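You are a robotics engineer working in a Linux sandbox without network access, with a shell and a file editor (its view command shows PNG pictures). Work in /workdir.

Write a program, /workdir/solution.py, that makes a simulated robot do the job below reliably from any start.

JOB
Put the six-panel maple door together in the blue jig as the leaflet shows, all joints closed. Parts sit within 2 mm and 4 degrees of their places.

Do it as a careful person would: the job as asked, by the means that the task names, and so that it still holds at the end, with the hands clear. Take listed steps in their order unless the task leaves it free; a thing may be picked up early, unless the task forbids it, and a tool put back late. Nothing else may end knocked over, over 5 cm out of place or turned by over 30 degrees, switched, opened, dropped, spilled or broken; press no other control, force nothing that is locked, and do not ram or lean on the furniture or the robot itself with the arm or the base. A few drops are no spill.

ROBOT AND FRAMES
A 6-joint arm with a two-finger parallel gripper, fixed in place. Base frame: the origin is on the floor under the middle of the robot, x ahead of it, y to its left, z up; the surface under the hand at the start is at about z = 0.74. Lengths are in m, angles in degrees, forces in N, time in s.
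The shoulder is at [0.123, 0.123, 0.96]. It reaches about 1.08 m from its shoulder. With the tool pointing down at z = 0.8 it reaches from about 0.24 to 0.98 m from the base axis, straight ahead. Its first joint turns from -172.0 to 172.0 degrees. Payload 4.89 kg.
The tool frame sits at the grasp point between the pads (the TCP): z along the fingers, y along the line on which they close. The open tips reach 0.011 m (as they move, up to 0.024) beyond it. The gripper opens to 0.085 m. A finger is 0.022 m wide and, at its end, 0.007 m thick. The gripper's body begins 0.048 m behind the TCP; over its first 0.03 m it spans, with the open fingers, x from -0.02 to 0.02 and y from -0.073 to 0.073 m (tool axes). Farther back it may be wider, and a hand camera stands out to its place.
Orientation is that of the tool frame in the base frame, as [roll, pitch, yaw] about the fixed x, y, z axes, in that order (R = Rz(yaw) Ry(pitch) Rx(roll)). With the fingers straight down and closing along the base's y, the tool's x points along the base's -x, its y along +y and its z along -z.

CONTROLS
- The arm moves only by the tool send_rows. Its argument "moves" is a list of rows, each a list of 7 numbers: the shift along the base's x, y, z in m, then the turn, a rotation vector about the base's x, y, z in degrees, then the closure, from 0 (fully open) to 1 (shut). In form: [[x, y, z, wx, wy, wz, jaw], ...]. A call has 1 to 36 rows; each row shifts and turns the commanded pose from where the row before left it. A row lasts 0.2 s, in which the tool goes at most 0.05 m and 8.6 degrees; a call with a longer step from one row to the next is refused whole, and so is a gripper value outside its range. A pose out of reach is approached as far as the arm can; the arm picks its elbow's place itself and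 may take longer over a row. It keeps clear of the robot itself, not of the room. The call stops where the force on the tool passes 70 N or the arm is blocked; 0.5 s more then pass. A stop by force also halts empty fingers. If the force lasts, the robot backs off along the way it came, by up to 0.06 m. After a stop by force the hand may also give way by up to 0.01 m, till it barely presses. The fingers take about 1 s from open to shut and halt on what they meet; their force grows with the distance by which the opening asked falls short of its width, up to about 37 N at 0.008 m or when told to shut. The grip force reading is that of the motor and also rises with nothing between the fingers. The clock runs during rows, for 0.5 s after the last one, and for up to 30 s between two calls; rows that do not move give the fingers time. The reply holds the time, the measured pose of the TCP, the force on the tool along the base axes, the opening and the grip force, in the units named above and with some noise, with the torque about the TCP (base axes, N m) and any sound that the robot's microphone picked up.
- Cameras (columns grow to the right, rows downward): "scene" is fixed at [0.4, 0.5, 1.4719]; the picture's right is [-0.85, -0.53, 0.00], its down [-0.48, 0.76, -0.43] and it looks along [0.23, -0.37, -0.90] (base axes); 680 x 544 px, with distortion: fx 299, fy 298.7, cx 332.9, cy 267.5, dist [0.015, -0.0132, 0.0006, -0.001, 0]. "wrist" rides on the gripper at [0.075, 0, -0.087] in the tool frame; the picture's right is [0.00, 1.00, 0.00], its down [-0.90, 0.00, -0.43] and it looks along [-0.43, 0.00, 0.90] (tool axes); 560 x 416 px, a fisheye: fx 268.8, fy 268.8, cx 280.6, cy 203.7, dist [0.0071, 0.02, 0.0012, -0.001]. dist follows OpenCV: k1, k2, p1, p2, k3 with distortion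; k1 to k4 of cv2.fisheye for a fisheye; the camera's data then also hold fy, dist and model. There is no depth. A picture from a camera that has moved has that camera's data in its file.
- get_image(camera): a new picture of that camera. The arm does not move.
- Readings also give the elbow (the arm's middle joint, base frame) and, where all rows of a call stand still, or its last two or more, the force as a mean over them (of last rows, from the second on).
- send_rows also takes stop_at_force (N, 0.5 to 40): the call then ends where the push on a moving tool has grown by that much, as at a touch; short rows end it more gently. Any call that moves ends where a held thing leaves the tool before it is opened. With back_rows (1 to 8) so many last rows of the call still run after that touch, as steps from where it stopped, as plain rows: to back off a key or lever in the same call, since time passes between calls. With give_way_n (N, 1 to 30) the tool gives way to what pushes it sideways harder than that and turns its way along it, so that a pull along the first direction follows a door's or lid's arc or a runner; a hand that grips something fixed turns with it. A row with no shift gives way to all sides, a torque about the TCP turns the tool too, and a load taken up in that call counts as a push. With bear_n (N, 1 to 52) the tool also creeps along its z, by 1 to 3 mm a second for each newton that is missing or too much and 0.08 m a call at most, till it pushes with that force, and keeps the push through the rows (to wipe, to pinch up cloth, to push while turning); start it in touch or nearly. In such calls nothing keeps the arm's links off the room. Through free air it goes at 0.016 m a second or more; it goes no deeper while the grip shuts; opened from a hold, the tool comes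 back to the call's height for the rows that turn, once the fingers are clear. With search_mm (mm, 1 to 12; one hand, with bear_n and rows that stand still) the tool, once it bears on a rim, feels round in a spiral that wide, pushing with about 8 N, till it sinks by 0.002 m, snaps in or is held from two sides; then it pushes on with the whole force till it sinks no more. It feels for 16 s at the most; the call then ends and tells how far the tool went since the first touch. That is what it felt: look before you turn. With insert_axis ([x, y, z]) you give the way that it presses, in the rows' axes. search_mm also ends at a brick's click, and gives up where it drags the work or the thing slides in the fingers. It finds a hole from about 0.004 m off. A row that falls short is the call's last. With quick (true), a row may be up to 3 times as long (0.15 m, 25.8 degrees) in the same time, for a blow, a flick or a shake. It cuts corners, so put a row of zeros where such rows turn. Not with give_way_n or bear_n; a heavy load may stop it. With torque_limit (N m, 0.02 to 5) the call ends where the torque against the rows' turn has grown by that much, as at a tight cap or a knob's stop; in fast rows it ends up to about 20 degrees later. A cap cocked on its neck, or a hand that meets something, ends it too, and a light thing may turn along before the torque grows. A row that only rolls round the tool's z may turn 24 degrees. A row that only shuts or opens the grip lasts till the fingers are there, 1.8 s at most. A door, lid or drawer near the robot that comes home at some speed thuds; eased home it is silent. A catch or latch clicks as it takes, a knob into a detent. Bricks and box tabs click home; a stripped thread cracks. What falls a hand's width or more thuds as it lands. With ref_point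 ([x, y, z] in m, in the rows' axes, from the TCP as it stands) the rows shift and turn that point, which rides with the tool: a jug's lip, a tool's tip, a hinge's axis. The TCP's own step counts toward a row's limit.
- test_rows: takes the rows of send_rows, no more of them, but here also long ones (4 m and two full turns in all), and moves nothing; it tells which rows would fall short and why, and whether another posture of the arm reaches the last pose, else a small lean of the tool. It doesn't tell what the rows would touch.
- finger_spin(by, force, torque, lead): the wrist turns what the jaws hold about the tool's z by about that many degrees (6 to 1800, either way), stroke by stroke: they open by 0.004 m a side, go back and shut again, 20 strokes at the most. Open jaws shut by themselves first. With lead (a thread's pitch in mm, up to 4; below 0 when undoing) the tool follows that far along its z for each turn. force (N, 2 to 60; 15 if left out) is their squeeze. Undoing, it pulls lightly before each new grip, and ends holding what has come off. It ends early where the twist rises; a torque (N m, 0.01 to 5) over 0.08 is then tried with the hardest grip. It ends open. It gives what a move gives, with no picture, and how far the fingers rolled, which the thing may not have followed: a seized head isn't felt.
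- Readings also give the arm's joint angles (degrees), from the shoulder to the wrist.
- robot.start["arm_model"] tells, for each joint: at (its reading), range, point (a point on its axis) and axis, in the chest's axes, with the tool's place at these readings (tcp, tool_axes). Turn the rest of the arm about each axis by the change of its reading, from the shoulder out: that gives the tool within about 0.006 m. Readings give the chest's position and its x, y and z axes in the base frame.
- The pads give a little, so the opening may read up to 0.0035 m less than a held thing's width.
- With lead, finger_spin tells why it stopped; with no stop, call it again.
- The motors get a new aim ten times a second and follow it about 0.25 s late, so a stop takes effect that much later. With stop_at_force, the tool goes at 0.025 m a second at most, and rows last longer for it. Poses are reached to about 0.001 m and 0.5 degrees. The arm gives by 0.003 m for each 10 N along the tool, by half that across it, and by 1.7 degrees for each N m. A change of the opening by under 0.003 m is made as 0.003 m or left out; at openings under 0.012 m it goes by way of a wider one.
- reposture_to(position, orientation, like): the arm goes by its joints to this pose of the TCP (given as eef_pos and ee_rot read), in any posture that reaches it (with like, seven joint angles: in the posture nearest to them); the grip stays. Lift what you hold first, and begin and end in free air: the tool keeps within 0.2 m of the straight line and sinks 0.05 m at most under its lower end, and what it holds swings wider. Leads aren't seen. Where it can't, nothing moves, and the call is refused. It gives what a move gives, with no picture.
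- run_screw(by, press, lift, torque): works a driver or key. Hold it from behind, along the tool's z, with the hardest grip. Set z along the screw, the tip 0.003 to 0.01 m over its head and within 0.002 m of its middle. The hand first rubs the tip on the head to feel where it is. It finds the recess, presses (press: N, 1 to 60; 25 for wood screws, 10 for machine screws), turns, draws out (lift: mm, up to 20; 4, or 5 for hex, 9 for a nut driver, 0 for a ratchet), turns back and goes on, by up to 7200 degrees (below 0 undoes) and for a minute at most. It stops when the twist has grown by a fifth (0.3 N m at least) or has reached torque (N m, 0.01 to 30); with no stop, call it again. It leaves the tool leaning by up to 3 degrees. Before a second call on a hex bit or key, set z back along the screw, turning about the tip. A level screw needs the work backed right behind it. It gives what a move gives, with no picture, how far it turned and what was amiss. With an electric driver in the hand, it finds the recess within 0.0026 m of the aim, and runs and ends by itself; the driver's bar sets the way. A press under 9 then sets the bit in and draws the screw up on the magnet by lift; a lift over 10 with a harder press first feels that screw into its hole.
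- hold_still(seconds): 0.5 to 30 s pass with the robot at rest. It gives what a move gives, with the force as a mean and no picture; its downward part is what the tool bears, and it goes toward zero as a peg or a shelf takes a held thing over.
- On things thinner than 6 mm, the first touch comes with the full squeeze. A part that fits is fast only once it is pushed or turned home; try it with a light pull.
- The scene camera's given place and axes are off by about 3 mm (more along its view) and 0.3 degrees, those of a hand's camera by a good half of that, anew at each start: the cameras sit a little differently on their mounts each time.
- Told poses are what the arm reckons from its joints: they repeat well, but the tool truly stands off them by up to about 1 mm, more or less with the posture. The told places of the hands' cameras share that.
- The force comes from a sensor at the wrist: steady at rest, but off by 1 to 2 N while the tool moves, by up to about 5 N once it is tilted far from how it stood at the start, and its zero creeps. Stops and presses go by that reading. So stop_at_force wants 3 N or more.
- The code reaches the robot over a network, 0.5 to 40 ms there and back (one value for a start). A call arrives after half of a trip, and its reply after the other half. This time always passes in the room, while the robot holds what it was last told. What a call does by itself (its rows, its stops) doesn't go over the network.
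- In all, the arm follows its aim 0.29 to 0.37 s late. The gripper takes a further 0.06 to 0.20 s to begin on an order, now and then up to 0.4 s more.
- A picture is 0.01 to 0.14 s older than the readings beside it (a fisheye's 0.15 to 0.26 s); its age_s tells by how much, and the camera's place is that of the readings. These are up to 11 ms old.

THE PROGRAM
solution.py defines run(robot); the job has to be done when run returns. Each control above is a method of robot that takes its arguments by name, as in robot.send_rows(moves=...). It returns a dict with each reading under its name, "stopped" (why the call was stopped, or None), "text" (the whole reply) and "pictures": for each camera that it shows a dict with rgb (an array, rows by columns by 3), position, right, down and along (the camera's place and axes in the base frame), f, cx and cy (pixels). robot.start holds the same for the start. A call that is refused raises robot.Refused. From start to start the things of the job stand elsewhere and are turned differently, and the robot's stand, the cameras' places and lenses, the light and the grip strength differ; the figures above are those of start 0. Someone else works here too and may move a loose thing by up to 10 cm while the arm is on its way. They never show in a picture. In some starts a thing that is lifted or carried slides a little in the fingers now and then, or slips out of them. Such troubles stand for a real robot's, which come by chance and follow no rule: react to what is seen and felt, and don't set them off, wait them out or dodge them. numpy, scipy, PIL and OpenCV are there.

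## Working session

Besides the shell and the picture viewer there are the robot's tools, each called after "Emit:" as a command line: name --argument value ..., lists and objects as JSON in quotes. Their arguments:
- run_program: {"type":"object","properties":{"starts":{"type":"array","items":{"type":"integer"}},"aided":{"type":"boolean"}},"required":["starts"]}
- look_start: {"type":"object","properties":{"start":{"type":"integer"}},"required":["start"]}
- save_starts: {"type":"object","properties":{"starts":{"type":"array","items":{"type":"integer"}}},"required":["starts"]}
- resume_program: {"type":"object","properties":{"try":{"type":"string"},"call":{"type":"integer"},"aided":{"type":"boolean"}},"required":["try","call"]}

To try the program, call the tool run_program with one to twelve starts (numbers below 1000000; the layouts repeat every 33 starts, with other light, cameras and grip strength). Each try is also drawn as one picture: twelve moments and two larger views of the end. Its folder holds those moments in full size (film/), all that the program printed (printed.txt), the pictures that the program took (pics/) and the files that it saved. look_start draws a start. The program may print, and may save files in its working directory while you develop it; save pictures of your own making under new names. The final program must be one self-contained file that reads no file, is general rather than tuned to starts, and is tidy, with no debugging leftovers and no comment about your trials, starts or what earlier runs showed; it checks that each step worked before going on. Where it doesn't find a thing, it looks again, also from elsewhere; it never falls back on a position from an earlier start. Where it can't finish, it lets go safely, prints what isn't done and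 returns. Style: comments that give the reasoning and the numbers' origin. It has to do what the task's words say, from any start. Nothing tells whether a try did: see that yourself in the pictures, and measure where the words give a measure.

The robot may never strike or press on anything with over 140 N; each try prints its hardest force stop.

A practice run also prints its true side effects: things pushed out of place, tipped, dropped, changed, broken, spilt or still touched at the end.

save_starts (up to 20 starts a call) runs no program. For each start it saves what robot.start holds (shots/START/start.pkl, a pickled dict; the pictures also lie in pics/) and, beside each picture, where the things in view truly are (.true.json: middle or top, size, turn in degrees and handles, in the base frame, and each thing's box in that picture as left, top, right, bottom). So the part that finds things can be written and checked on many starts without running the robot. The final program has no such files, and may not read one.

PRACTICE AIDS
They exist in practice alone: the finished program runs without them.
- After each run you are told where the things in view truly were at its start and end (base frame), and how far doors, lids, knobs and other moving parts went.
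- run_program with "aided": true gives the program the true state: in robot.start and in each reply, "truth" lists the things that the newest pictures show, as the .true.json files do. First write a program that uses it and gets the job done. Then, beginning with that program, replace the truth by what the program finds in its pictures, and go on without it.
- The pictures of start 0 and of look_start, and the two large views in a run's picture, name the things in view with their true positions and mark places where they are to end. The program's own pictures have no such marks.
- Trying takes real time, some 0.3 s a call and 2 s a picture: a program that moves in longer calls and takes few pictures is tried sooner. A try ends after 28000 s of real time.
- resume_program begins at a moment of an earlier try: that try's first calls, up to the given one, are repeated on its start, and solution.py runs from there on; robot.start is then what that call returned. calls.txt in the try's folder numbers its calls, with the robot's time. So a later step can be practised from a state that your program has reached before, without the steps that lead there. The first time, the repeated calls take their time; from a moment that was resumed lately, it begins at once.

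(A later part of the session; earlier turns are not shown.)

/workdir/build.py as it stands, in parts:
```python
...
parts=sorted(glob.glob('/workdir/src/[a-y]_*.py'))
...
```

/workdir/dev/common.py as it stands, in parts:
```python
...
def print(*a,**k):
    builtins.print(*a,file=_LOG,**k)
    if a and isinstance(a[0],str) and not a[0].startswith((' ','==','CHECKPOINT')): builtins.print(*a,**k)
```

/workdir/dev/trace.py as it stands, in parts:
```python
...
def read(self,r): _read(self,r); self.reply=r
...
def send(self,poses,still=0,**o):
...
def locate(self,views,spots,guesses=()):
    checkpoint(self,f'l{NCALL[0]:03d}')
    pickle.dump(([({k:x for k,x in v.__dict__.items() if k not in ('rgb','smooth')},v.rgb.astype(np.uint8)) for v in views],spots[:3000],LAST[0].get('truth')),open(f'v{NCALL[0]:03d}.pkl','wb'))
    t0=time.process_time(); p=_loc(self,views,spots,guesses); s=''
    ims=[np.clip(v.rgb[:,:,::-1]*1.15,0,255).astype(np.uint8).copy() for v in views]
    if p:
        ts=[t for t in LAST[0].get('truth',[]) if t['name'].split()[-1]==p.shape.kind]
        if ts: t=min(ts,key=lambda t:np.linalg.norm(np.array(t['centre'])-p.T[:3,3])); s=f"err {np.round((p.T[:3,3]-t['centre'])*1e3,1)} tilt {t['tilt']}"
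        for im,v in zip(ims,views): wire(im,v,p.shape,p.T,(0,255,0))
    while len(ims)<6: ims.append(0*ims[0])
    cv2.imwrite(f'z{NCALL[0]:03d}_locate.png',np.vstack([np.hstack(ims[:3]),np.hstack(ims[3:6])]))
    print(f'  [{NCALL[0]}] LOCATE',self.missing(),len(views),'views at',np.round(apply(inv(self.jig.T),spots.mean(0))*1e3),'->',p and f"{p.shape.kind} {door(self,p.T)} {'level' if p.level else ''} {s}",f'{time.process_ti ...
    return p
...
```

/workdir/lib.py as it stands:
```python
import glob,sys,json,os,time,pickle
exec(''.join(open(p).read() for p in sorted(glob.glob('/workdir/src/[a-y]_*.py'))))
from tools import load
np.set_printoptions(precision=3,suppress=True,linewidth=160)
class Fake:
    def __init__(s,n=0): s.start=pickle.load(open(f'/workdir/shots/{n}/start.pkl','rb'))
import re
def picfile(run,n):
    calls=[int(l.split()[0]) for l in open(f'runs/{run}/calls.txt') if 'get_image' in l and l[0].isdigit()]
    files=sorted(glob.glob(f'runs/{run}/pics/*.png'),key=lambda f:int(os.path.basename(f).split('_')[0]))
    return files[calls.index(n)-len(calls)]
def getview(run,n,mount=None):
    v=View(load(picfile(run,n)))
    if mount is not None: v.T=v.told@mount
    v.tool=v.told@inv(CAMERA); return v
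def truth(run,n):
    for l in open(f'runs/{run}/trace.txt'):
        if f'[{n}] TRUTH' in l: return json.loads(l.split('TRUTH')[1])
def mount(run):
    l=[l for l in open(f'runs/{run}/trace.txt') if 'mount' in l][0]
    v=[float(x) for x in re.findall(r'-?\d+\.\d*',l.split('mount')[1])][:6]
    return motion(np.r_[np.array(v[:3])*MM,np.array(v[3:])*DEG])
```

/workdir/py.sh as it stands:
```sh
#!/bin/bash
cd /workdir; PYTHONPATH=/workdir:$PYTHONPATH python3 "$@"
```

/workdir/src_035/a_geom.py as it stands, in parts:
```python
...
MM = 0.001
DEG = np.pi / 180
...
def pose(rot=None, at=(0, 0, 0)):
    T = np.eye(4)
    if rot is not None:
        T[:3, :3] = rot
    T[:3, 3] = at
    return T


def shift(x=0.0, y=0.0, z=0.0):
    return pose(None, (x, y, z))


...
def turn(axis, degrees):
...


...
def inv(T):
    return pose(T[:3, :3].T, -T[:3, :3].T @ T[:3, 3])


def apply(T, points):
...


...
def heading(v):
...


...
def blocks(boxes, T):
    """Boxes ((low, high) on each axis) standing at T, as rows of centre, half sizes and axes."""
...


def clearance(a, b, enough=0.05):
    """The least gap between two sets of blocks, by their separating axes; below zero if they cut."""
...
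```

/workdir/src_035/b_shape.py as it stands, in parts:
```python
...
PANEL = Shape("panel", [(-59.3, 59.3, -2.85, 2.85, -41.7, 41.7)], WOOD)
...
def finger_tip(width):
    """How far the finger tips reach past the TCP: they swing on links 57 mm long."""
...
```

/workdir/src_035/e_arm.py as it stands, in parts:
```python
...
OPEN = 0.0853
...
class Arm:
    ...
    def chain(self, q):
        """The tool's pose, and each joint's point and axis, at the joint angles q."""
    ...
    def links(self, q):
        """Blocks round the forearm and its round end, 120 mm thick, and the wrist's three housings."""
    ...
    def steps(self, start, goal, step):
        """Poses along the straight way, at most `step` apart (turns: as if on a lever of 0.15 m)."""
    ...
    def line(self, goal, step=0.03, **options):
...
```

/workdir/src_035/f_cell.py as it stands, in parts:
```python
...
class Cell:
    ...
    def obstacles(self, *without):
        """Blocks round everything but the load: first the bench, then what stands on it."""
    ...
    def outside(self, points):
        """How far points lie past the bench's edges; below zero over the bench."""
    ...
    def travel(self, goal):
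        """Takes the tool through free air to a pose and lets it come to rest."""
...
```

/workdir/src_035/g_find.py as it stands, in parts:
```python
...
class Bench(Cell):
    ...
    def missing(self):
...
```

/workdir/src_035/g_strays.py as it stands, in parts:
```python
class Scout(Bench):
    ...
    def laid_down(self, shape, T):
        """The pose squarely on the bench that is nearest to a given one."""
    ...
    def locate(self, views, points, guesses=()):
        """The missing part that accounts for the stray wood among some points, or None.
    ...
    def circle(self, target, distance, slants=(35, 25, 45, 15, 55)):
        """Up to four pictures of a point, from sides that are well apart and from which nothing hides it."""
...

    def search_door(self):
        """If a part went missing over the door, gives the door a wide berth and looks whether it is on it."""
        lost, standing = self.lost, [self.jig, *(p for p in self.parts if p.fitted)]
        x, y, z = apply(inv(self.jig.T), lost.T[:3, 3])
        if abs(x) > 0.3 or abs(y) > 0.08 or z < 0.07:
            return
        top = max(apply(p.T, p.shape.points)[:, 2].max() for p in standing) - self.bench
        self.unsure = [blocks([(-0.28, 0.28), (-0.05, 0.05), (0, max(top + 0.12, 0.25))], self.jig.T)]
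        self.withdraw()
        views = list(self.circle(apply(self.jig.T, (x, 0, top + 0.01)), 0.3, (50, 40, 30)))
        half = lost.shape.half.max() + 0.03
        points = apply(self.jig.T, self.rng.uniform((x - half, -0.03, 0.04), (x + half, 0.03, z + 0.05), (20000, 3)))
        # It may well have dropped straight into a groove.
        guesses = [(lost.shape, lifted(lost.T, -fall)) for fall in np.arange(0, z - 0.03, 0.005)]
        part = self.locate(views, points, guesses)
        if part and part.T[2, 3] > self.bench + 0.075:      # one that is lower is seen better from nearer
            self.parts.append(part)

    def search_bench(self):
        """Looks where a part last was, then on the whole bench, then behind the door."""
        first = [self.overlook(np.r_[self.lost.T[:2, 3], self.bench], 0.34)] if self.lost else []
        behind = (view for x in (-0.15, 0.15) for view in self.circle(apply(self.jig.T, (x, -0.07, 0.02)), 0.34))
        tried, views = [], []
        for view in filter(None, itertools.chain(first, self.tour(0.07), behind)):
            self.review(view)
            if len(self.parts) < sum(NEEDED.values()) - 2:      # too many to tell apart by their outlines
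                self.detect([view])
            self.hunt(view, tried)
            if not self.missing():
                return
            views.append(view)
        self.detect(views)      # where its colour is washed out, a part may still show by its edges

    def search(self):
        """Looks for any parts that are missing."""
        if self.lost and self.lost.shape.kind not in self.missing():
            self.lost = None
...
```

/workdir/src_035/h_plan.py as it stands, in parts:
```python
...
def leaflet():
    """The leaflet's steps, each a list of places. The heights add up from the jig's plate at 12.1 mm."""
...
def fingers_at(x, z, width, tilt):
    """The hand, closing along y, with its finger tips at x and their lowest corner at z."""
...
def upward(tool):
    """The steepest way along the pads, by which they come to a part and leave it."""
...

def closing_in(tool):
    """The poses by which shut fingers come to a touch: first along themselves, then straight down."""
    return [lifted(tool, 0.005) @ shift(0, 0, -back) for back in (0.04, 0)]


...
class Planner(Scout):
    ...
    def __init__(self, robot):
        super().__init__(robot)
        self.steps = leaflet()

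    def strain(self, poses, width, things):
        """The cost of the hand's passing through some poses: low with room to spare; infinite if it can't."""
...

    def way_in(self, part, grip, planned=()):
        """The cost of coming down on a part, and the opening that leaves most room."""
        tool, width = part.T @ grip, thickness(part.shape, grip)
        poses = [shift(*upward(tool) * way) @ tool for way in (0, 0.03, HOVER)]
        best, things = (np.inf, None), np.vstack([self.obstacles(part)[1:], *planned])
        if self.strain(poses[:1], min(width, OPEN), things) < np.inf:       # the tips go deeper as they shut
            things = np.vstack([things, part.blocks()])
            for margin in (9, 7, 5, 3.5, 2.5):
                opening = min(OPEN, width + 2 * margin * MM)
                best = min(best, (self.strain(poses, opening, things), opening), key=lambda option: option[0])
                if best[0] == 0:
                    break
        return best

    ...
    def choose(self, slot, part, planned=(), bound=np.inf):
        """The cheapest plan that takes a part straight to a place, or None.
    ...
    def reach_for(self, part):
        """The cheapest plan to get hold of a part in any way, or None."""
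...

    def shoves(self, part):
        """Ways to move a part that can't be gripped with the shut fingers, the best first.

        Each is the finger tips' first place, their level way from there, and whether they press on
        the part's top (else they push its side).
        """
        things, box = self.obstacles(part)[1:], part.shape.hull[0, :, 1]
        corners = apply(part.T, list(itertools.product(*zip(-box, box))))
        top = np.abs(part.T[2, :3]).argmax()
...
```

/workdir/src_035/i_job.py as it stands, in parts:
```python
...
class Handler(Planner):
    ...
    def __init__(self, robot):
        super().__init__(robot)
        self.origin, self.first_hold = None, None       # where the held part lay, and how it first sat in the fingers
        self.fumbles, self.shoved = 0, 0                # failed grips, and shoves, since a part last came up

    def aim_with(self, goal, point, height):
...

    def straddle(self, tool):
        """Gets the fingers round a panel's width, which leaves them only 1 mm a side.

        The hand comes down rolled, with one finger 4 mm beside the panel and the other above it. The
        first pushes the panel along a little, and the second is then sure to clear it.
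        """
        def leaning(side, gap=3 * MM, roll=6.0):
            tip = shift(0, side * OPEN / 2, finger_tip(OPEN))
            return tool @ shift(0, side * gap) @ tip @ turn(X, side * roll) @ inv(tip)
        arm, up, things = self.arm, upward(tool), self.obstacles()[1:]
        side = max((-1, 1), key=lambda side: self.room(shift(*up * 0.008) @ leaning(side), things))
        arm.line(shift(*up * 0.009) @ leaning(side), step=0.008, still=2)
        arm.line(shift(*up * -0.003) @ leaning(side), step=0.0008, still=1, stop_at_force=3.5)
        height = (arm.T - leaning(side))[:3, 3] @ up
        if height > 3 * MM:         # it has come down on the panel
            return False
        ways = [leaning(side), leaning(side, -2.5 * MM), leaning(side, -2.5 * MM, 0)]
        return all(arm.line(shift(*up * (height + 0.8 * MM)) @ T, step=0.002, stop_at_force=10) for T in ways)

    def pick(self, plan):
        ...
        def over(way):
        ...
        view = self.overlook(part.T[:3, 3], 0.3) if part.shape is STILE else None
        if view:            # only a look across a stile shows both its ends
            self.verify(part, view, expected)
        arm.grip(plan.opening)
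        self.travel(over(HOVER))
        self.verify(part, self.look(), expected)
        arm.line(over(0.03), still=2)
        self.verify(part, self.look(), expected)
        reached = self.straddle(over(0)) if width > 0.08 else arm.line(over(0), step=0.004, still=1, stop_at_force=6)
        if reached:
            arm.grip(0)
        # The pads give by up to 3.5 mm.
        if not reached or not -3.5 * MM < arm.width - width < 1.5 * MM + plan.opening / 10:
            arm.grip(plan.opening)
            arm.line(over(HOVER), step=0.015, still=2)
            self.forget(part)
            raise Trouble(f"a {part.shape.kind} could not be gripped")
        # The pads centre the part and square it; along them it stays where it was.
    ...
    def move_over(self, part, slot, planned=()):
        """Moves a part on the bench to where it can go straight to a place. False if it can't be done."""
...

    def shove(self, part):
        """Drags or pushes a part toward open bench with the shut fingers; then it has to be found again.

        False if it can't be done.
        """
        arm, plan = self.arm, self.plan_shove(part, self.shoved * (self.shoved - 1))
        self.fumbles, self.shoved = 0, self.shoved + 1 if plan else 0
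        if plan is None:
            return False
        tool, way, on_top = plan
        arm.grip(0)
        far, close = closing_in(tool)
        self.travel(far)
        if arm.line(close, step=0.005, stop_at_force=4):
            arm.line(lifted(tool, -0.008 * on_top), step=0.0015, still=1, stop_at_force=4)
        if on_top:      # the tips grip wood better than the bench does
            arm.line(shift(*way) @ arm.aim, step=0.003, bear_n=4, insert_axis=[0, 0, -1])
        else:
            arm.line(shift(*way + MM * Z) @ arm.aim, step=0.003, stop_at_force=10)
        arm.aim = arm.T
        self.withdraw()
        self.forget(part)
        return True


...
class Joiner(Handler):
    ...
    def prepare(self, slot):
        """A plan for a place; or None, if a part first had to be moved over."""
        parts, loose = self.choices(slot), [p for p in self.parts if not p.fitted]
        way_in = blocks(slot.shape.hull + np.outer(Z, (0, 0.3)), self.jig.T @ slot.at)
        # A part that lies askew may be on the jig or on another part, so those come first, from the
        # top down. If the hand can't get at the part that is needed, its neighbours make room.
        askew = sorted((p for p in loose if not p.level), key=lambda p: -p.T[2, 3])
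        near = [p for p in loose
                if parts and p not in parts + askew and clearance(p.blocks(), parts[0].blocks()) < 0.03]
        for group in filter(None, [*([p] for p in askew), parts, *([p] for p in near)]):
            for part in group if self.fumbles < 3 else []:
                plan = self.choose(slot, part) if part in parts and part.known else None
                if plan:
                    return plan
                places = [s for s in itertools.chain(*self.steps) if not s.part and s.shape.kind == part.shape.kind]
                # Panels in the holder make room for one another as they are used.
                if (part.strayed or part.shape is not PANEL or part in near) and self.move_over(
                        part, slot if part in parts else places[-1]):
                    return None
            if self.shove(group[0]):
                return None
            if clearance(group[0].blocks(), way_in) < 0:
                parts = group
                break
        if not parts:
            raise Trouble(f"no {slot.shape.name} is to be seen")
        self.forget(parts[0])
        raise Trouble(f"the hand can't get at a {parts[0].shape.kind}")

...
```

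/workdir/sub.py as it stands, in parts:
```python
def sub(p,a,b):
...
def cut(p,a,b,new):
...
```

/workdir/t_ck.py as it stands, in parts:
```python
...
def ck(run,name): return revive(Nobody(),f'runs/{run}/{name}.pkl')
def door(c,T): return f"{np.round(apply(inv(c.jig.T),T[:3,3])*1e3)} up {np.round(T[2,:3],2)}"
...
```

```bash
cd /workdir && cat src/d_silhouette.py t_ck.py; sed -n 60,110p src/a_geom.py
```

```text
# ---------------------------------------------------------------- finding a part that may lie in any way

def cast(solids, eye, rays):
    """How far each ray goes before it meets one of some blocks."""
    nearest = np.full(rays.shape[:-1], np.inf)
    for block in itertools.chain(*solids):
        axes, way = block[6:].reshape(3, 3), block[:3] - eye
        cone = rays @ unit(way) > np.sqrt(max(1 - block[3:6] @ block[3:6] / (way @ way), 0)) - 1e-3
        ends = (axes @ way + [[[-1]], [[1]]] * block[3:6]) / (rays[cone] @ axes.T + 1e-12)
        enter, leave = ends.min(0).max(1), ends.max(0).min(1)
        nearest[cone] = np.minimum(nearest[cone], np.where((0 < enter) & (enter < leave), enter, np.inf))
    return nearest


class Backdrop:
    """A picture, at half size, set against what a cell knows.

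    `wood` is 1 where it shows wood that no known part accounts for, -1 where it shows bare bench
    or jig, and 0 where it can't tell. `depth` is the distance to the known things.
    """

    def __init__(self, view, cell):
        self.view, self.rays = view, view.rays()
        plane = (cell.bench - view.eye[2]) / np.minimum(self.rays[..., 2], -0.2)
        on_bench = (cell.outside(view.eye + self.rays * plane[..., None]) < -5 * MM) & (self.rays[..., 2] < -0.2)
        groups = ([cell.jig.blocks()], [p.blocks() for p in cell.parts if p.shape is not PANEL],
                  [p.blocks() for p in cell.parts if p.shape is PANEL], cell.white)
        layers = [np.where(on_bench, plane, 9.0), *(cast(group, view.eye, self.rays) for group in groups)]
        self.depth, front = np.min(layers, 0).astype(np.float32), np.argmin(layers, 0)
        seen = (view.valid[::2, ::2] > 0) & (self.depth < 9)
        # Each less a rim, for the blur and for errors in the known poses.
        bare, frame, panel = (seen & (cv2.erode(mask.astype(np.uint8), np.ones((3, 3))) > 0)
                              for mask in (front < 2, front == 2, front == 3))
        # Colour as brightness, red over blue, and green over both, in logarithms from the bench's own.
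        soft = cv2.GaussianBlur(view.rgb, (0, 0), 1.2)[::2, ::2]
        colour = np.log(soft + 2) @ [[0, 1, -0.5], [1, 0, 1], [0, -1, -0.5]]
        colour -= np.median(colour[bare & (front == 0)], 0) if (bare & (front == 0)).any() else 0
        # Weights fitted to pictures in many lights: wood is greener than the bench, a panel redder than the frame.
        wood, red = np.tanh(colour @ [1.25, 0.75, 75] - 1.5), np.tanh(colour @ [2.4, 20, -55] + 0.3)
        self.wood = (wood * bare).astype(np.float32)
        self.over_frame = (0.4 * np.minimum(wood, red) * frame).astype(np.float32)
        self.over_panel = (0.4 * np.minimum(wood, -red) * panel).astype(np.float32)

    def blobs(self, least):
        """For each patch of stray wood over some area, the largest first: the points that it hides."""
        mask = ((self.wood > 0.5) & (self.depth < 0.7)).astype(np.uint8)
        mask &= cv2.dilate(cv2.erode(mask, np.ones((2, 2))), np.ones((2, 2)), anchor=(0, 0))
        labels = cv2.connectedComponents(mask)[1]
        areas = np.bincount(labels.ravel(), (mask * (2 * self.depth / self.view.f[0]) ** 2).ravel())
        return [self.view.eye + self.rays[labels == i] * self.depth[labels == i, None]
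                for i in np.argsort(-np.bincount(labels.ravel())) if areas[i] > least]

    def evidence(self, shape, points):
        """What the picture says for or against a shape's wood at some points."""
        uv = self.view.project(points) / 2
        shown = np.linalg.norm(points - self.view.eye, axis=-1) < sample(self.depth, uv, cv2.INTER_NEAREST) + 2 * MM
        return sample(self.wood + (self.over_frame if shape is PANEL else self.over_panel), uv) * shown

    def cover(self, shape, rot, at):
        """For many poses of a shape: the stray wood that it covers, less the bare background (solid angle)."""
        points, normals = (v @ rot.transpose(0, 2, 1) for v in shape.skin)
        points = points + at[:, None]
        to_eye = self.view.eye - points
        angle = np.maximum((normals * to_eye).sum(-1), 0) / np.maximum(np.linalg.norm(to_eye, axis=-1), 0.1) ** 3
        return (self.evidence(shape, points) * angle).sum(1)


def silhouette_poses(backdrops, shape, seeds, bench, rng):
    """Poses of a shape near some points that best cover the stray wood in some pictures.

    Many guesses each take random steps, which get shorter, and the worst drop out.
    """
    def scored(rot, at):
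        at[:, 2] = np.maximum(at[:, 2], bench + (np.abs(rot[:, 2]) @ shape.hull[:, :, 1].T).max(1))
        return np.concatenate([sum(backdrop.cover(shape, rot[i:i + 600], at[i:i + 600]) for backdrop in backdrops)
                               for i in range(0, len(at), 600)])
    # Half of the guesses lie squarely on a face, as most things do.
    square = Rotation.from_euler("yxz", np.c_[np.full(3000, 90 * (shape.kind == "rail")), rng.integers(0, 2, 3000) * 90,
                                              rng.uniform(0, 180, 3000)], degrees=True)
    rot = Rotation.from_quat(np.vstack([square.as_quat(), rng.normal(size=(3000, 4))])).as_matrix()
    at = rng.choice(seeds, len(rot)) + np.einsum("nij,nj->ni", rot, rng.normal(size=(len(rot), 3)) * shape.half / 3)
    best = np.argsort(-scored(rot, at))[:150]
    lever = np.maximum(np.roll(shape.half, 1), np.roll(shape.half, 2))
    for reach in np.geomspace(0.014, 0.001, 22):
        tries = 1800 // len(best)
        rot, at = rot[best.repeat(tries)], at[best.repeat(tries)]
        steps = rng.normal(size=(len(at), 6)) * reach * (rng.random((len(at), 6)) < 0.5)
        steps[::tries] = 0
        at += np.einsum("nij,nj->ni", rot, steps[:, :3])
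        rot = rot @ Rotation.from_rotvec(steps[:, 3:] / lever).as_matrix()
        score = scored(rot, at).reshape(-1, tries)
        kept = np.argsort(-score.max(1))[:max(10, int(len(score) * 0.85))]
        best = score.argmax(1)[kept] + tries * kept
    return [pose(rot[i], at[i]) for i in best]
from t_drop import *
from t_stray import wire,S
def ck(run,name): return revive(Nobody(),f'runs/{run}/{name}.pkl')
def door(c,T): return f"{np.round(apply(inv(c.jig.T),T[:3,3])*1e3)} up {np.round(T[2,:3],2)}"
def corners(b): return b[:3]+np.array(list(itertools.product((-1,1),repeat=3)))*b[3:6]@b[6:].reshape(3,3)
def wblocks(im,v,bs,col):
    for b in bs:
        cs=corners(b); sg=np.array(list(itertools.product((-1,1),repeat=3)))
        for i,j in itertools.combinations(range(8),2):
            if (sg[i]!=sg[j]).sum()==1:
                uv=v.project(np.linspace(cs[i],cs[j],12)); cv2.polylines(im,[np.round(uv*16).astype(np.int32)],False,col,1,cv2.LINE_AA,4)
def lviews(run,n):
    vs,spots,tr=pickle.load(open(f'runs/{run}/v{n:03d}.pkl','rb')); out=[]
    for d,rgb in vs:
        v=object.__new__(View); v.__dict__.update(d); v.rgb=rgb.astype(np.float32); v.smooth=cv2.GaussianBlur(v.rgb,(0,0),0.6); out.append(v)
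    return out,spots,tr
def bgr(v): return np.clip(v.rgb[:,:,::-1]*1.15,0,255).astype(np.uint8).copy()
    return np.arctan2(v[1], v[0]) / DEG


def spread(x, y, z, rx, ry, rz):
    """Six standard deviations, given in mm and degrees."""
    return np.array([x * MM, y * MM, z * MM, rx * DEG, ry * DEG, rz * DEG])


def span(half, step):
    n = int(round(half / step))
    return np.arange(-n, n + 1) * step


def between(A, B, share):
    """The pose a share of the way from A to B: a straight shift and an even turn."""
    step = Rotation.from_matrix(B[:3, :3] @ A[:3, :3].T).as_rotvec()
    return pose(Rotation.from_rotvec(step * share).as_matrix() @ A[:3, :3],
                A[:3, 3] + share * (B[:3, 3] - A[:3, 3]))


def apart(A, B):
    """The distance (m) and the angle (degrees) between two poses."""
    v = numbers(inv(A) @ B)
    return np.linalg.norm(v[:3]), np.linalg.norm(v[3:]) / DEG


def pointing_down(yaw, tilt=0.0):
    """The hand with its camera toward `yaw`; `tilt` swings the fingers toward the camera's side."""
    return turn(Z, yaw) @ turn(Y, -tilt) @ turn(X, 180)


def blocks(boxes, T):
    """Boxes ((low, high) on each axis) standing at T, as rows of centre, half sizes and axes."""
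    boxes = np.asarray(boxes, float).reshape(-1, 3, 2)
    return np.c_[apply(T, boxes.mean(2)), np.ptp(boxes, axis=2) / 2, np.tile(T[:3, :3].T.ravel(), (len(boxes), 1))]


def clearance(a, b, enough=0.05):
    """The least gap between two sets of blocks, by their separating axes; below zero if they cut."""
    reach = np.linalg.norm(a[:, 3:6], axis=1)[:, None] + enough
    local = np.einsum("bij,abj->abi", b[:, 6:].reshape(-1, 3, 3), a[:, None, :3] - b[:, :3])
    i, j = np.nonzero(np.linalg.norm(np.maximum(np.abs(local) - b[:, 3:6], 0), axis=2) < reach)
    if not len(i):
        return enough
    a, b = a[i], b[j]
    A, B = a[:, 6:].reshape(-1, 3, 3), b[:, 6:].reshape(-1, 3, 3)
    axes = np.concatenate([A, B, unit(np.cross(A[:, :, None], B[:, None]).reshape(-1, 9, 3) + 1e-9)], 1)
    gap = (np.abs(axes @ (a[:, :3] - b[:, :3])[..., None])
           - np.abs(axes @ A.transpose(0, 2, 1)) @ a[:, 3:6, None]
           - np.abs(axes @ B.transpose(0, 2, 1)) @ b[:, 3:6, None])
    return min(enough, gap.max(1).min())
```

```bash
cd /workdir && cat t_drop.py | head -30; grep -h "arm was blocked" runs/0[23]*/trace.txt | grep -v TEXT | sed -E 's/ +/ /g; s/F \[.*stopped//' | cut -c1-150 | sort | uniq | head -20; grep "\[895\] TEXT" runs/035_start212/trace.txt | cut -c1-700
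```

```text
from lib import *
exec(open('dev/common.py').read().split('import builtins')[0])
_src=open('dev/trace.py').read(); exec(_src[_src.index('def revive'):_src.index('def begin')]); NCALL=[0]; CELL=[None]
Counter=lambda r:r
class Nobody: start={}
def mask_hand(v,width):
    hand = np.zeros(v.valid.shape, np.uint8)
    for points in hand_outline(width):
        cv2.fillConvexPoly(hand, cv2.convexHull(v.project(apply(v.tool, points)).astype(np.int32)), 1)
    v.valid[cv2.dilate(hand, np.ones((9, 9))) > 0] = 0
def drops(pat='runs/024_*/e?.pkl'):
    for f in sorted(glob.glob(pat)):
        run=f.split('/')[1]; k=f[-5]; e=pickle.load(open(f,'rb'))
        c=revive(Nobody(),f'runs/{run}/d{k}.pkl'); vs=[]
        for n in e['views']:
            try: v=getview(run,n,c.mount)
            except ValueError: continue
            mask_hand(v,0.0); vs.append(v)
        yield run[9:]+'_'+k,c,e,vs
if __name__=='__main__':
    for name,c,e,vs in drops():
        for i,v in enumerate(vs): cv2.imwrite(f'view/d_{name}_{i}.png',v.rgb.astype(np.uint8)[:,:,::-1])
        print(name,e['shape'],len(vs),end='; ')
 [1113] go<lower<lower8<insert err [ 0.6 5. 21.3] part [ -0. 2.9 221.8]  in row 6: the arm was blocked (forearm on something outside); the commanded p
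 [448] go<lower<lower8<insert err [ 0.6 2. 23.8] part [ -0.4 1.5 226.3]  in row 4: the arm was blocked (forearm on something outside); the commanded p
 [480] go<lower<lower8<insert err [ 1.1 2.1 22.5] part [ 0.4 2.5 224.9]  in row 5: the arm was blocked (forearm on something outside); the commanded p
 [511] go<lower<lower8<insert err [ 0.4 2.5 21.9] part [ -0.3 4.5 224.5]  in row 5: the arm was blocked (forearm on something outside); the commanded 
 [542] go<lower<lower8<insert err [ 0.9 2.8 23.6] part [ 0.2 1.7 226.1]  in row 5: the arm was blocked (forearm on something outside); the commanded p
 [588] go<lower<lower8<insert err [ 0.4 2. 22.5] part [ -0.1 1.9 222.9]  in row 6: the arm was blocked (forearm on something outside); the commanded p
 [637] go<lower<lower8<insert err [ 0.4 2.3 21.2] part [ 0.2 2.5 223.6]  in row 6: the arm was blocked (forearm on something outside); the commanded p
 [643] go<lower<lower8<insert err [ 0. -0.3 19.1] part [ -3.2 1. 229.2]  in row 11: the arm was blocked (forearm on something outside); the commanded 
 [667] go<lower<lower8<insert err [ 0.3 3.7 21.2] part [ -0.4 3.7 223.7]  in row 6: the arm was blocked (forearm on something outside); the commanded 
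 [732] go<lower<lower8<insert err [-0. 3.5 22. ] part [ -0.7 1. 224.5]  in row 6: the arm was blocked (forearm on something outside); the commanded po
 [769] go<lower<lower8<insert err [ 0.6 3.7 23.4] part [ -0.9 4.5 226. ]  in row 5: the arm was blocked (forearm on something outside); the commanded 
 [785] straddle<pick<pick8 err [-0.4 -0. 1.1]  in row 5: the arm was blocked (forearm on something outside); the commanded pose is now the measured on
 [799] go<lower<lower8<insert err [ 0.4 3.3 21.4] part [ -0.4 3.4 221.8]  in row 6: the arm was blocked (forearm on something outside); the commanded 
 [803] straddle<pick<pick8 err [ -2.4 -13.8 13.3]  in row 13: the arm was blocked (forearm on something outside); the commanded pose is now the measur
 [843] go<lower<lower8<insert err [ 0.8 3.5 22.2] part [ 0.2 3.5 224.7]  in row 6: the arm was blocked (forearm on something outside); the commanded p
 [857] straddle<pick<pick8 err [-1. -3. 13.7]  in row 15: the arm was blocked (forearm on something outside); the commanded pose is now the measured o
 [867] go<lower<lower8<insert err [ 0.1 4.2 21.8] part [ 0.7 4.1 224.3]  in row 5: the arm was blocked (forearm on something outside); the commanded p
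 [877] straddle<pick<pick8 err [-0.8 -3.3 13.8]  in row 16: the arm was blocked (forearm on something outside); the commanded pose is now the measured
 [895] straddle<pick<pick8 err [-1.1 -3.4 13.8]  in row 14: the arm was blocked (forearm on something outside); the commanded pose is now the measured
 [927] go<lower<lower8<insert err [ 1.3 4. 21. ] part [ 0.6 2.3 223.5]  in row 6: the arm was blocked (forearm on something outside); the commanded po
   [895] TEXT clock: 2050.8 | eef_pos: [0.9582, -0.1153, 0.7682] | ee_rot: [173.2, 0.0, 74.8] | ft_force: [-0.6, 0.4, -1.2] | torque: [-0.06, -0.13, 0.04] | gripper_width: 0.0851 | finger_force: 0.0 | joint angles: [-15.8, 68.2, 0.0, 39.8, 114.8, 89.9, 89.3] | elbow: [0.442, -0.101, 1.1181] | joints allow a turn about the tool's z of: [80.0, -260.0] | the forearm leant on something, up to 76 N | chest position: [0.0002, 0.0001, 0.96] | chest axes: [[1.0, 0.0, -0.0001], [0.0, 1.0, 0.0], [0.0001, 0.0, 1.0]] | hardest press of base, trunk or arm so far: 78 N | stops so far: 5 | stopped in row 14: the arm was blocked (forearm on something outside); the commanded pose is now the measured one
```

```bash
cd /workdir && grep -l "arm was blocked" runs/0[23]*/trace.txt | tr '\n' ' '; cat > /tmp/fa.py <<'EOF'
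from t_ck import *
import re
for run,name in (('035_start212','l888'),('035_start209','l936')):
    c=ck(run,name); D=inv(c.jig.T)
    for l in open(f'runs/{run}/trace.txt'):
        if 'TEXT' in l and 'was blocked' in l:
            q=np.array(eval(re.search(r'joint angles: (\[.*?\])',l).group(1)))[c.arm.joints]*DEG
            T,pts,ax=c.arm.chain(q); L=c.arm.links(q)
            print(run,l[:10],'tool',np.round(apply(D,T[:3,3])*1e3),'elbow',np.round(apply(D,pts[2])*1e3),'end',np.round(apply(D,pts[3])*1e3),re.search('leant[^|]*',l) and re.search('leant[^|]*',l).group(0))
            for p in c.parts:
                g=[clearance(L[i:i+1],p.blocks()) for i in range(5)]
                if min(g)<0.02: print('   ',p.shape.name,door(c,p.T),np.round(np.array(g)*1e3,1))
            print('    white',[np.round(clearance(L[i:i+1],np.vstack(c.white))*1e3) for i in range(5)])
print(c.arm.points,c.arm.axes)
EOF
./py.sh /tmp/fa.py
```

```text
runs/025_start73/trace.txt runs/025_start77/trace.txt runs/035_start209/trace.txt runs/035_start212/trace.txt 035_start212    [785] T tool [-248. -167.   28.] elbow [-244.  346.  376.] end [-339.  -16.  259.] leant on something, up to 25 N 
    end rail [-217.   -0.  137.] up [-0.  0. -1.] [ 29.5  29.5  -8.7 -15.7  50. ]
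    panel [-145.   -1.  184.] up [-0. -0.  1.] [50.  50.   3.1 -7.9 50. ]
    white [np.float64(50.0), np.float64(50.0), np.float64(50.0), np.float64(50.0), np.float64(50.0)]
035_start212    [803] T tool [-251. -181.   27.] elbow [-245.  340.  359.] end [-340.  -26.  256.] leant on something, up to 69 N 
    end rail [-217.   -0.  137.] up [-0.  0. -1.] [ 28.2  29.3  -0.9 -11.9  50. ]
    panel [-145.   -1.  184.] up [-0. -0.  1.] [50.  50.  13.2  2.2 50. ]
    white [np.float64(50.0), np.float64(50.0), np.float64(50.0), np.float64(50.0), np.float64(50.0)]
035_start212    [857] T tool [-265. -168.   28.] elbow [-251.  348.  377.] end [-353.  -10.  256.] leant on something, up to 78 N 
    end rail [-217.   -0.  137.] up [-0.  0. -1.] [ 43.3  43.3 -10.5 -15.3  50. ]
    panel [-145.   -1.  184.] up [-0. -0.  1.] [50.  50.   4.3 -6.7 50. ]
    white [np.float64(50.0), np.float64(50.0), np.float64(50.0), np.float64(50.0), np.float64(50.0)]
035_start212    [877] T tool [-265. -168.   28.] elbow [-251.  348.  377.] end [-353.  -10.  256.] leant on something, up to 76 N 
    end rail [-217.   -0.  137.] up [-0.  0. -1.] [ 43.3  43.3 -10.5 -15.3  50. ]
    panel [-145.   -1.  184.] up [-0. -0.  1.] [50.  50.   4.3 -6.7 50. ]
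    white [np.float64(50.0), np.float64(50.0), np.float64(50.0), np.float64(50.0), np.float64(50.0)]
035_start212    [895] T tool [-263. -168.   28.] elbow [-251.  348.  377.] end [-351.  -11.  256.] leant on something, up to 76 N 
    end rail [-217.   -0.  137.] up [-0.  0. -1.] [ 42.1  42.  -10.7 -15.5  50. ]
    panel [-145.   -1.  184.] up [-0. -0.  1.] [50. 50.  4. -7. 50.]
    white [np.float64(50.0), np.float64(50.0), np.float64(50.0), np.float64(50.0), np.float64(50.0)]
035_start209    [942] T tool [ 104. -107.  102.] elbow [-148.  382.  458.] end [-104.   26.  301.] leant on something, up to 74 N 
    middle rail [-73.  -0. 137.] up [-0.  0. -1.] [38.7 -3.  19.3 41.3 50. ]
    middle rail [ 72.  -1. 137.] up [-0.  0. -1.] [50.  50.  23.7 23.7 19.2]
    panel [-145.   -0.  184.] up [ 0. -0.  1.] [35.2 12.2 31.6 50.  50. ]
    panel [ -0.  -1. 184.] up [ 0. -0.  1.] [47.7 12.1 34.7 36.  28.5]
    white [np.float64(50.0), np.float64(50.0), np.float64(50.0), np.float64(50.0), np.float64(50.0)]
[[ 0.06 -0.    0.96]
 [ 0.13  0.12  0.96]
 [ 0.12 -0.03  1.38]
 [ 0.45 -0.22  1.3 ]
 [ 0.52 -0.11  1.3 ]
 [ 0.6  -0.16  1.2 ]] [[ 0.    0.    1.  ]
 [ 0.51  0.86  0.  ]
 [ 0.51  0.86  0.  ]
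 [-0.51 -0.86  0.  ]
 [-0.86  0.51 -0.  ]
 [ 0.   -0.   -1.  ]]
```

```bash
cd /workdir && cat sub.py && cat > /tmp/ed1.py <<'EOF'
from sub import *
H='src/h_plan.py'; J='src/i_job.py'; G='src/g_strays.py'
sub(H,'''def closing_in(tool):''','''def leaning(tool, side, gap=3 * MM, roll=6.0):
    """The open hand, set off to one side by a gap and rolled about that side's finger tip."""
    tip = shift(0, side * OPEN / 2, finger_tip(OPEN))
    return tool @ shift(0, side * gap) @ tip @ turn(X, side * roll) @ inv(tip)


def closing_in(tool):''')
sub(H,'''    def way_in(self, part, grip, planned=()):''','''    def lean(self, tool, things):
        """The cost of the leaning hand with which a panel's width is straddled, and the better side for it."""
        poses = {side: shift(*upward(tool) * 2 * MM) @ leaning(tool, side) for side in (-1, 1)}
        return min((self.strain([T], OPEN, things), side) for side, T in poses.items())

    def way_in(self, part, grip, planned=()):''')
sub(H,'''        if self.strain(poses[:1], min(width, OPEN), things) < np.inf:       # the tips go deeper as they shut
''','''        if (self.strain(poses[:1], min(width, OPEN), things) < np.inf       # the tips go deeper as they shut
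                and (width < 0.08 or self.lean(tool, things)[0] < np.inf)):
''')
s=open(H).read(); s=s[:s.index('    def shoves(self, part):')]+'''    def takes(self, part, slot, T):
        """Whether a part could be taken if it came to rest at about some pose."""
        was, part.T = part.T, self.laid_down(part.shape, T)
        plan = self.choose(slot, part, bound=12) or self.reach_for(part)
        part.T = was
        return plan is not None and plan.cost < 12

    def slides(self, part, slot, ahead):
        """How far a part may slide in one direction: lengths, each with its merit.

        Room round the part counts, and not being at arm's length. Far more counts that the way leads
        to where it can be taken, with 25 mm to spare.
        """
        corners = apply(part.T, list(itertools.product(*part.shape.hull[0])))
        # It may lean on the leaflet's board, and so cut into the margin that is kept round that.
        groups = np.split(self.obstacles(part)[1:], [len(self.white)])
        least = [min(clearance(part.blocks(), things), 0) - 2.5 * MM for things in groups]
        brink, foot = max(-0.04, self.outside(corners).max()), self.arm.points[0]
        stops, taken = [], False
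        for step, length in enumerate(np.arange(1, 25) * 0.0125, 1):
            T = shift(*ahead * length) @ part.T
            gaps = [clearance(part.blocks(T), things, 0.07) for things in groups]
            if np.less(gaps, least).any() or self.outside(corners + ahead * length).max() > brink:
                break
            if step % 2:
                continue
            merit = min(gaps) / 2 - 0.1 * length - 0.5 * max(0, np.linalg.norm((T[:3, 3] - foot)[:2]) - 0.72)
            stops += [(length, merit)] if step > 2 else []
            before, taken = taken, self.takes(part, slot, T)
            if before and taken:
                return [(stop, 0.3 + merit - 0.3 * (length - stop)) for stop, _ in stops]
        return stops[:4]

    def shoves(self, part, slot):
        """Ways to move a part that can't be gripped with the shut fingers, the best first.

        Each is the finger tips' first place, their level way from there, and whether they press on
        the part's top (else they push its side).
        """
        box, top = part.shape.hull[0, :, 1], np.abs(part.T[2, :3]).argmax()
        if clearance(part.blocks(), self.obstacles(part)[1 + len(self.white):]) < -8 * MM:
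            return []       # it stands in the holder or in a groove
        corners = apply(part.T, list(itertools.product(*zip(-box, box))))
        along = np.cross(Z, part.T[:3, 1]) if abs(part.T[2, 1]) < 0.9 else part.T[:3, :3] @ part.shape.length
        spots = [(np.sign(part.T[2, a]),) if a == top else (0, 0.5, -0.5, 0.85, -0.85) if box[a] > 5 * MM else (0,)
                 for a in range(3)]
        options = []
        for yaw in np.arange(0, 360, 15) + heading(along):
            ahead = turn(Z, yaw)[:3, 0]
            behind = part.T[:3, 3] + ahead * (((corners - part.T[:3, 3]) @ ahead).min() - 0.02)
            behind[2] = max(min(part.T[2, 3] - 0.005, corners[:, 2].min() + 0.03), self.bench + 2 * MM)
            chance = self.rng.normal() * 0.008 * self.shoved        # so that a vain shove isn't done over and over
            for length, merit in self.slides(part, slot, ahead):
                for spot in itertools.product(*spots):
                    options.append((merit + chance - 0.006 * np.linalg.norm(spot), apply(part.T, box * spot),
                                    ahead * length, True))
                for aside in (0, 7 * MM, -7 * MM):      # the tips are wide enough to catch even a panel's edge so
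                    options.append((merit + chance - 0.02 - abs(aside), behind + aside * np.cross(Z, ahead),
                                    ahead * (length + 0.01), False))
        return [option[1:] for option in sorted(options, key=lambda option: -option[0])]

    def plan_shove(self, part, slot):
        """The hand's first pose, its way, and whether it presses on top; or None."""
        things, front = self.obstacles(part)[1:], heading(self.jig.T[:3, 1])

        @functools.cache
        def touches(point, on_top):
            """The hand's poses with its tips at a point, the cheapest first."""
            found = []
            for tilt, yaw in itertools.product((0, 20, -20, 35, -35, 55, -55, 70, -70), front + np.arange(0, 360, 30)):
                lowest = turn(Z, yaw)[:3, 0] * 0.011 * np.sign(tilt) * np.cos(tilt * DEG) * on_top
                tool = shift(*point + lowest) @ turn(Z, yaw) @ fingers_at(0, 0, 0, tilt)
                cost = abs(tilt) / 25 + self.strain([tool], 0, things)
                if cost < 7 and self.strain(closing_in(tool), 0, np.vstack([things, part.blocks()])) < np.inf:
                    found.append((cost, tool))
            return sorted(found, key=lambda option: option[0])
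        for point, way, on_top in self.shoves(part, slot):
            # If the part falls from under them, tips that press sink by a quarter of their way.
            sink = on_top * min(0.01 + np.linalg.norm(way) / 4, point[2] - self.bench - 2 * MM)
            for _, tool in touches(tuple(point), on_top):
                poses = [shift(*(way - sink * Z) * share) @ tool for share in (1, 0.5, 0.75, 0.25)]
                if self.strain(poses, 0, things) < 4.5:
                    return tool, way, on_top
        return None
'''
open(H,'w').write(s)
sub(H,'''        self.steps = leaflet()
''','''        self.steps = leaflet()
        self.fumbles, self.shoved = 0, 0        # failed grips, and shoves, since a part last came up
''')
sub(J,'''        self.fumbles, self.shoved = 0, 0                # failed grips, and shoves, since a part last came up
''','')
cut(J,'''        def leaning(side, gap=3 * MM, roll=6.0):''','''        if height > 3 * MM:''','''        arm, up = self.arm, upward(tool)
        cost, side = self.lean(tool, self.obstacles(part)[1:])
        if cost == np.inf:
            return False
        ways = [leaning(tool, side), leaning(tool, side, -2.5 * MM), leaning(tool, side, -2.5 * MM, 0)]
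        arm.line(shift(*up * 0.009) @ ways[0], step=0.008, still=2)
        arm.line(shift(*up * -0.003) @ ways[0], step=0.0008, still=1, stop_at_force=3.5)
        height = (arm.T - ways[0])[:3, 3] @ up
''')
sub(J,'''        ways = [leaning(side), leaning(side, -2.5 * MM), leaning(side, -2.5 * MM, 0)]
''','')
sub(J,'def straddle(self, tool):','def straddle(self, part, tool):')
sub(J,'''        reached = self.straddle(over(0)) if width > 0.08 else arm.line(over(0), step=0.004, still=1, stop_at_force=6)
''','''        if width > 0.08:
            reached = self.straddle(part, over(0))
        else:
            reached = arm.line(over(0), step=0.004, still=1, stop_at_force=6)
''')
sub(J,'def shove(self, part):','def shove(self, part, slot):')
sub(J,'self.plan_shove(part, self.shoved * (self.shoved - 1))','self.plan_shove(part, slot)')
sub(J,'''        self.travel(far)
''','''        self.travel(far)
        push = max(6 + arm.force[2], 1)     # the sensor's zero shifts as the hand tilts
''')
sub(J,'''        if on_top:      # the tips grip wood better than the bench does
            arm.line(shift(*way) @ arm.aim, step=0.003, bear_n=4, insert_axis=[0, 0, -1])
''','''        if on_top:      # the tips grip wood better than the bench does, once the push has had time to build up
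            arm.send([arm.aim] * 6 + arm.steps(arm.aim, shift(*way) @ arm.aim, 0.005),
                     bear_n=float(push), insert_axis=[0, 0, -1])
''')
sub(J,'''        way_in = blocks(slot.shape.hull + np.outer(Z, (0, 0.3)), self.jig.T @ slot.at)
''','''        way_in = blocks(slot.shape.hull + np.outer(Z, (0, 0.3)), self.jig.T @ slot.at)
        last = {s.shape.kind: s for s in itertools.chain(*self.steps) if not s.part}

        def place(part):
            return slot if part in parts else last[part.shape.kind]
''')
cut(J,'''                places = [s for s in itertools.chain(*self.steps)''','''            if clearance(group[0].blocks(), way_in)''','''                # Panels in the holder make room for one another as they are used.
                if (part.strayed or part.shape is not PANEL or part in near) and self.move_over(part, place(part)):
                    return None
            if self.shove(group[0], place(group[0])):
                return None
''')
sub(G,'''    def search_door(self):''','''    def examine(self, middle, guesses=(), views=()):
        """Looks closely for a missing part round a point, whether or not it stands out there."""
        views = [*views, *self.circle(middle, 0.36 if "stile" in self.missing() else 0.26)]
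        part = self.locate(views, middle + self.rng.uniform(-0.08, 0.08, (20000, 3)), guesses)
        if part:
            self.parts.append(part)

    def search_door(self):''')
sub(G,'''        if part and part.T[2, 3] > self.bench + 0.075:      # one that is lower is seen better from nearer
            self.parts.append(part)
''','''        if part:        # now the hand may come nearer, to make sure
            self.unsure = [part.blocks()]
            self.examine(part.T[:3, 3], [(part.shape, part.T)], views)
''')
sub(G,'''        """Looks where a part last was, then on the whole bench, then behind the door."""''','''        """Looks where a part last was, then on the whole bench, then behind the door and close before it."""''')
sub(G,'''may still show by its edges
''','''may still show by its edges
        for x in (0, -0.145, 0.145):        # against the door, wood doesn't stand out
            if self.missing():
                self.examine(apply(self.jig.T, (x, 0.03, 0.06)), [(self.lost.shape, self.lost.T)] if self.lost else [])
''')
EOF
./py.sh /tmp/ed1.py && sed -i 's/logged(Handler,.shove.,lambda c,p:/logged(Handler,"shove",lambda c,p,s:/; s/logged(Planner,.plan_shove.,lambda c,p,s:s,/logged(Planner,"plan_shove",lambda c,p,s:s.name,/; s/while len(ims)<6: ims.append(0\*ims\[0\])/while len(ims)<9: ims.append(np.zeros((416,560,3),np.uint8))/; s/np.vstack(\[np.hstack(ims\[:3\]),np.hstack(ims\[3:6\])\])/np.vstack([np.hstack(ims[i:i+3]) for i in range(0,min(9,max(len(views),1)),3)])/' dev/trace.py && python3 build.py && cat lib.py && grep -n "plan_shove\|\"shove\"" dev/trace.py | cut -c1-120
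```

```text
def sub(p,a,b):
    s=open(p).read(); assert s.count(a)==1,(p,s.count(a),a); open(p,'w').write(s.replace(a,b))
def cut(p,a,b,new):
    s=open(p).read(); i=s.index(a); j=s.index(b,i) if b else len(s); open(p,'w').write(s[:i]+new+s[j:])
2222 lines
import glob,sys,json,os,time,pickle
exec(''.join(open(p).read() for p in sorted(glob.glob('/workdir/src/[a-y]_*.py'))))
from tools import load
np.set_printoptions(precision=3,suppress=True,linewidth=160)
class Fake:
    def __init__(s,n=0): s.start=pickle.load(open(f'/workdir/shots/{n}/start.pkl','rb'))
import re
def picfile(run,n):
    calls=[int(l.split()[0]) for l in open(f'runs/{run}/calls.txt') if 'get_image' in l and l[0].isdigit()]
    files=sorted(glob.glob(f'runs/{run}/pics/*.png'),key=lambda f:int(os.path.basename(f).split('_')[0]))
    return files[calls.index(n)-len(calls)]
def getview(run,n,mount=None):
    v=View(load(picfile(run,n)))
    if mount is not None: v.T=v.told@mount
    v.tool=v.told@inv(CAMERA); return v
def truth(run,n):
    for l in open(f'runs/{run}/trace.txt'):
        if f'[{n}] TRUTH' in l: return json.loads(l.split('TRUTH')[1])
def mount(run):
    l=[l for l in open(f'runs/{run}/trace.txt') if 'mount' in l][0]
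    v=[float(x) for x in re.findall(r'-?\d+\.\d*',l.split('mount')[1])][:6]
    return motion(np.r_[np.array(v[:3])*MM,np.array(v[3:])*DEG])
132:logged(Handler,"shove",lambda c,p,s:f"{p.shape.name} {door(c,p.T)}")
133:logged(Planner,"plan_shove",lambda c,p,s:s.name,lambda c,r:r and (door(c,r[0]),np.round(c.jig.T[:3,:3].T@r[1]*1e3),r
```

```bash
cd /workdir && cat > t_sh4.py <<'EOF'
from t_ck import *
def case(run,n):
    ms=sorted(int(os.path.basename(f)[1:-4]) for f in glob.glob(f'runs/{run}/l*.pkl')); m=min(x for x in ms if x>n)
    c=ck(run,f'l{m:03d}'); p=c.lost; c.parts.append(p); c.unsure=[]; c.shoved=0
    slot=[s for s in itertools.chain(*c.steps) if not s.part and s.shape.kind==p.shape.kind][0]
    return c,p,slot
if __name__=='__main__':
  for a in sys.argv[1:]:
    run,n=a.split(':'); run=glob.glob(f'runs/{run[:3]}_start{run[4:]}')[0][5:]
    c,p,slot=case(run,int(n)); t=time.process_time(); r=c.plan_shove(p,slot); D=inv(c.jig.T)
    print(a,p.shape.kind,door(c,p.T),'->',r and (np.round(apply(D@r[0],(0,0,finger_tip(0)))*1e3),'z',np.round((D@r[0])[:3,2],2),'way',np.round(D[:3,:3]@r[1]*1e3),r[2]),f'{time.process_time()-t:.0f}s',flush=True)
EOF
(./py.sh t_sh4.py 035_198:336 035_199:225 035_203:598 035_200:666 035_201:877 035_202:765 035_208:661 > /tmp/a.txt 2>&1 &  ./py.sh t_sh4.py 035_208:923 035_208:819 035_212:708 035_209:666 035_202:403 035_201:173 035_203:271 033_139:427 > /tmp/b.txt 2>&1; wait); cat /tmp/a.txt /tmp/b.txt | sed 's/array//g; s/  */ /g'
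```

```text
035_198:336 panel [79. 19. 70.] up [ 1. -0.01 0. ] -> (([ 79., 15., 140.]), 'z', ([ 0. , -0.94, -0.34]), 'way', ([-3., 50., -0.]), True) 65s
035_199:225 panel [-69. 22. 70.] up [-1. 0.01 -0. ] -> (([-70., 19., 140.]), 'z', ([-0. , -0.94, -0.34]), 'way', ([-3., 50., -0.]), True) 131s
035_203:598 panel [-80. 16. 70.] up [ 1. -0.05 0.01] -> (([-142., 23., 47.]), 'z', ([ 0. , -0.57, -0.82]), 'way', ([60., -1., 0.]), False) 152s
035_200:666 panel [-18. 61. 11.] up [0. 0.98 0.19] -> (([-18., 51., 17.]), 'z', ([-0. , -0.34, -0.94]), 'way', ([ 4., 75., 0.]), True) 10s
035_201:877 panel [139. -70. 9.] up [-0.01 0.99 -0.17] -> None 7s
035_202:765 panel [152. -72. 26.] up [-0.03 0.98 0.21] -> None 7s
035_208:661 panel [ -12. -143. 3.] up [0. 1. 0.] -> (([ -30., -115., 9.]), 'z', ([ 0.17, 0.3 , -0.94]), 'way', ([-224., -22., 0.]), True) 8s
035_208:923 panel [ 42. -59. 11.] up [-0.03 0.98 -0.18] -> (([ 16., -69., 14.]), 'z', ([ 0.17, 0.3 , -0.94]), 'way', ([-157., -77., 0.]), True) 13s
035_208:819 panel [-98. 91. 3.] up [-0. -1. -0.] -> (([-98., 91., 6.]), 'z', ([-0., 0., -1.]), 'way', ([-149., 13., 0.]), True) 4s
035_212:708 panel [-152. -122. 3.] up [ 0. 1. -0.] -> (([-153., -145., 15.]), 'z', ([ 0.71, -0.41, -0.57]), 'way', ([-200., 12., -0.]), True) 8s
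035_209:666 panel [164. 61. 22.] up [0. 0.86 0.51] -> (([159., 54., 31.]), 'z', ([-0.29, -0.5 , -0.82]), 'way', ([-139., 57., 0.]), True) 7s
035_202:403 muntin [ 2. 25. 27.] up [-0.01 -0.89 -0.46] -> (([ 5., 24., 45.]), 'z', ([ 0.41, -0.71, -0.57]), 'way', ([ 1., 75., 0.]), True) 94s
035_201:173 rail [406. -47. 9.] up [ 0. -1. 0.] -> (([411., -55., 25.]), 'z', ([ 0.29, -0.5 , -0.82]), 'way', ([ 35., 120., 0.]), True) 92s
035_203:271 panel [-129. -120. 19.] up [0. 0.91 0.42] -> (([-115., -86., 27.]), 'z', ([ 0.5 , 0.29, -0.82]), 'way', ([49., -8., 0.]), True) 6s
Traceback (most recent call last):
 File "/workdir/t_sh4.py", line 10, in <module>
 c,p,slot=case(run,int(n)); t=time.process_time(); r=c.plan_shove(p,slot); D=inv(c.jig.T)
 ~~~~^^^^^^^^^^^^
 File "/workdir/t_sh4.py", line 5, in case
 slot=[s for s in itertools.chain(*c.steps) if not s.part and s.shape.kind==p.shape.kind][0]
 ^^^^^^^
AttributeError: 'NoneType' object has no attribute 'shape'
```

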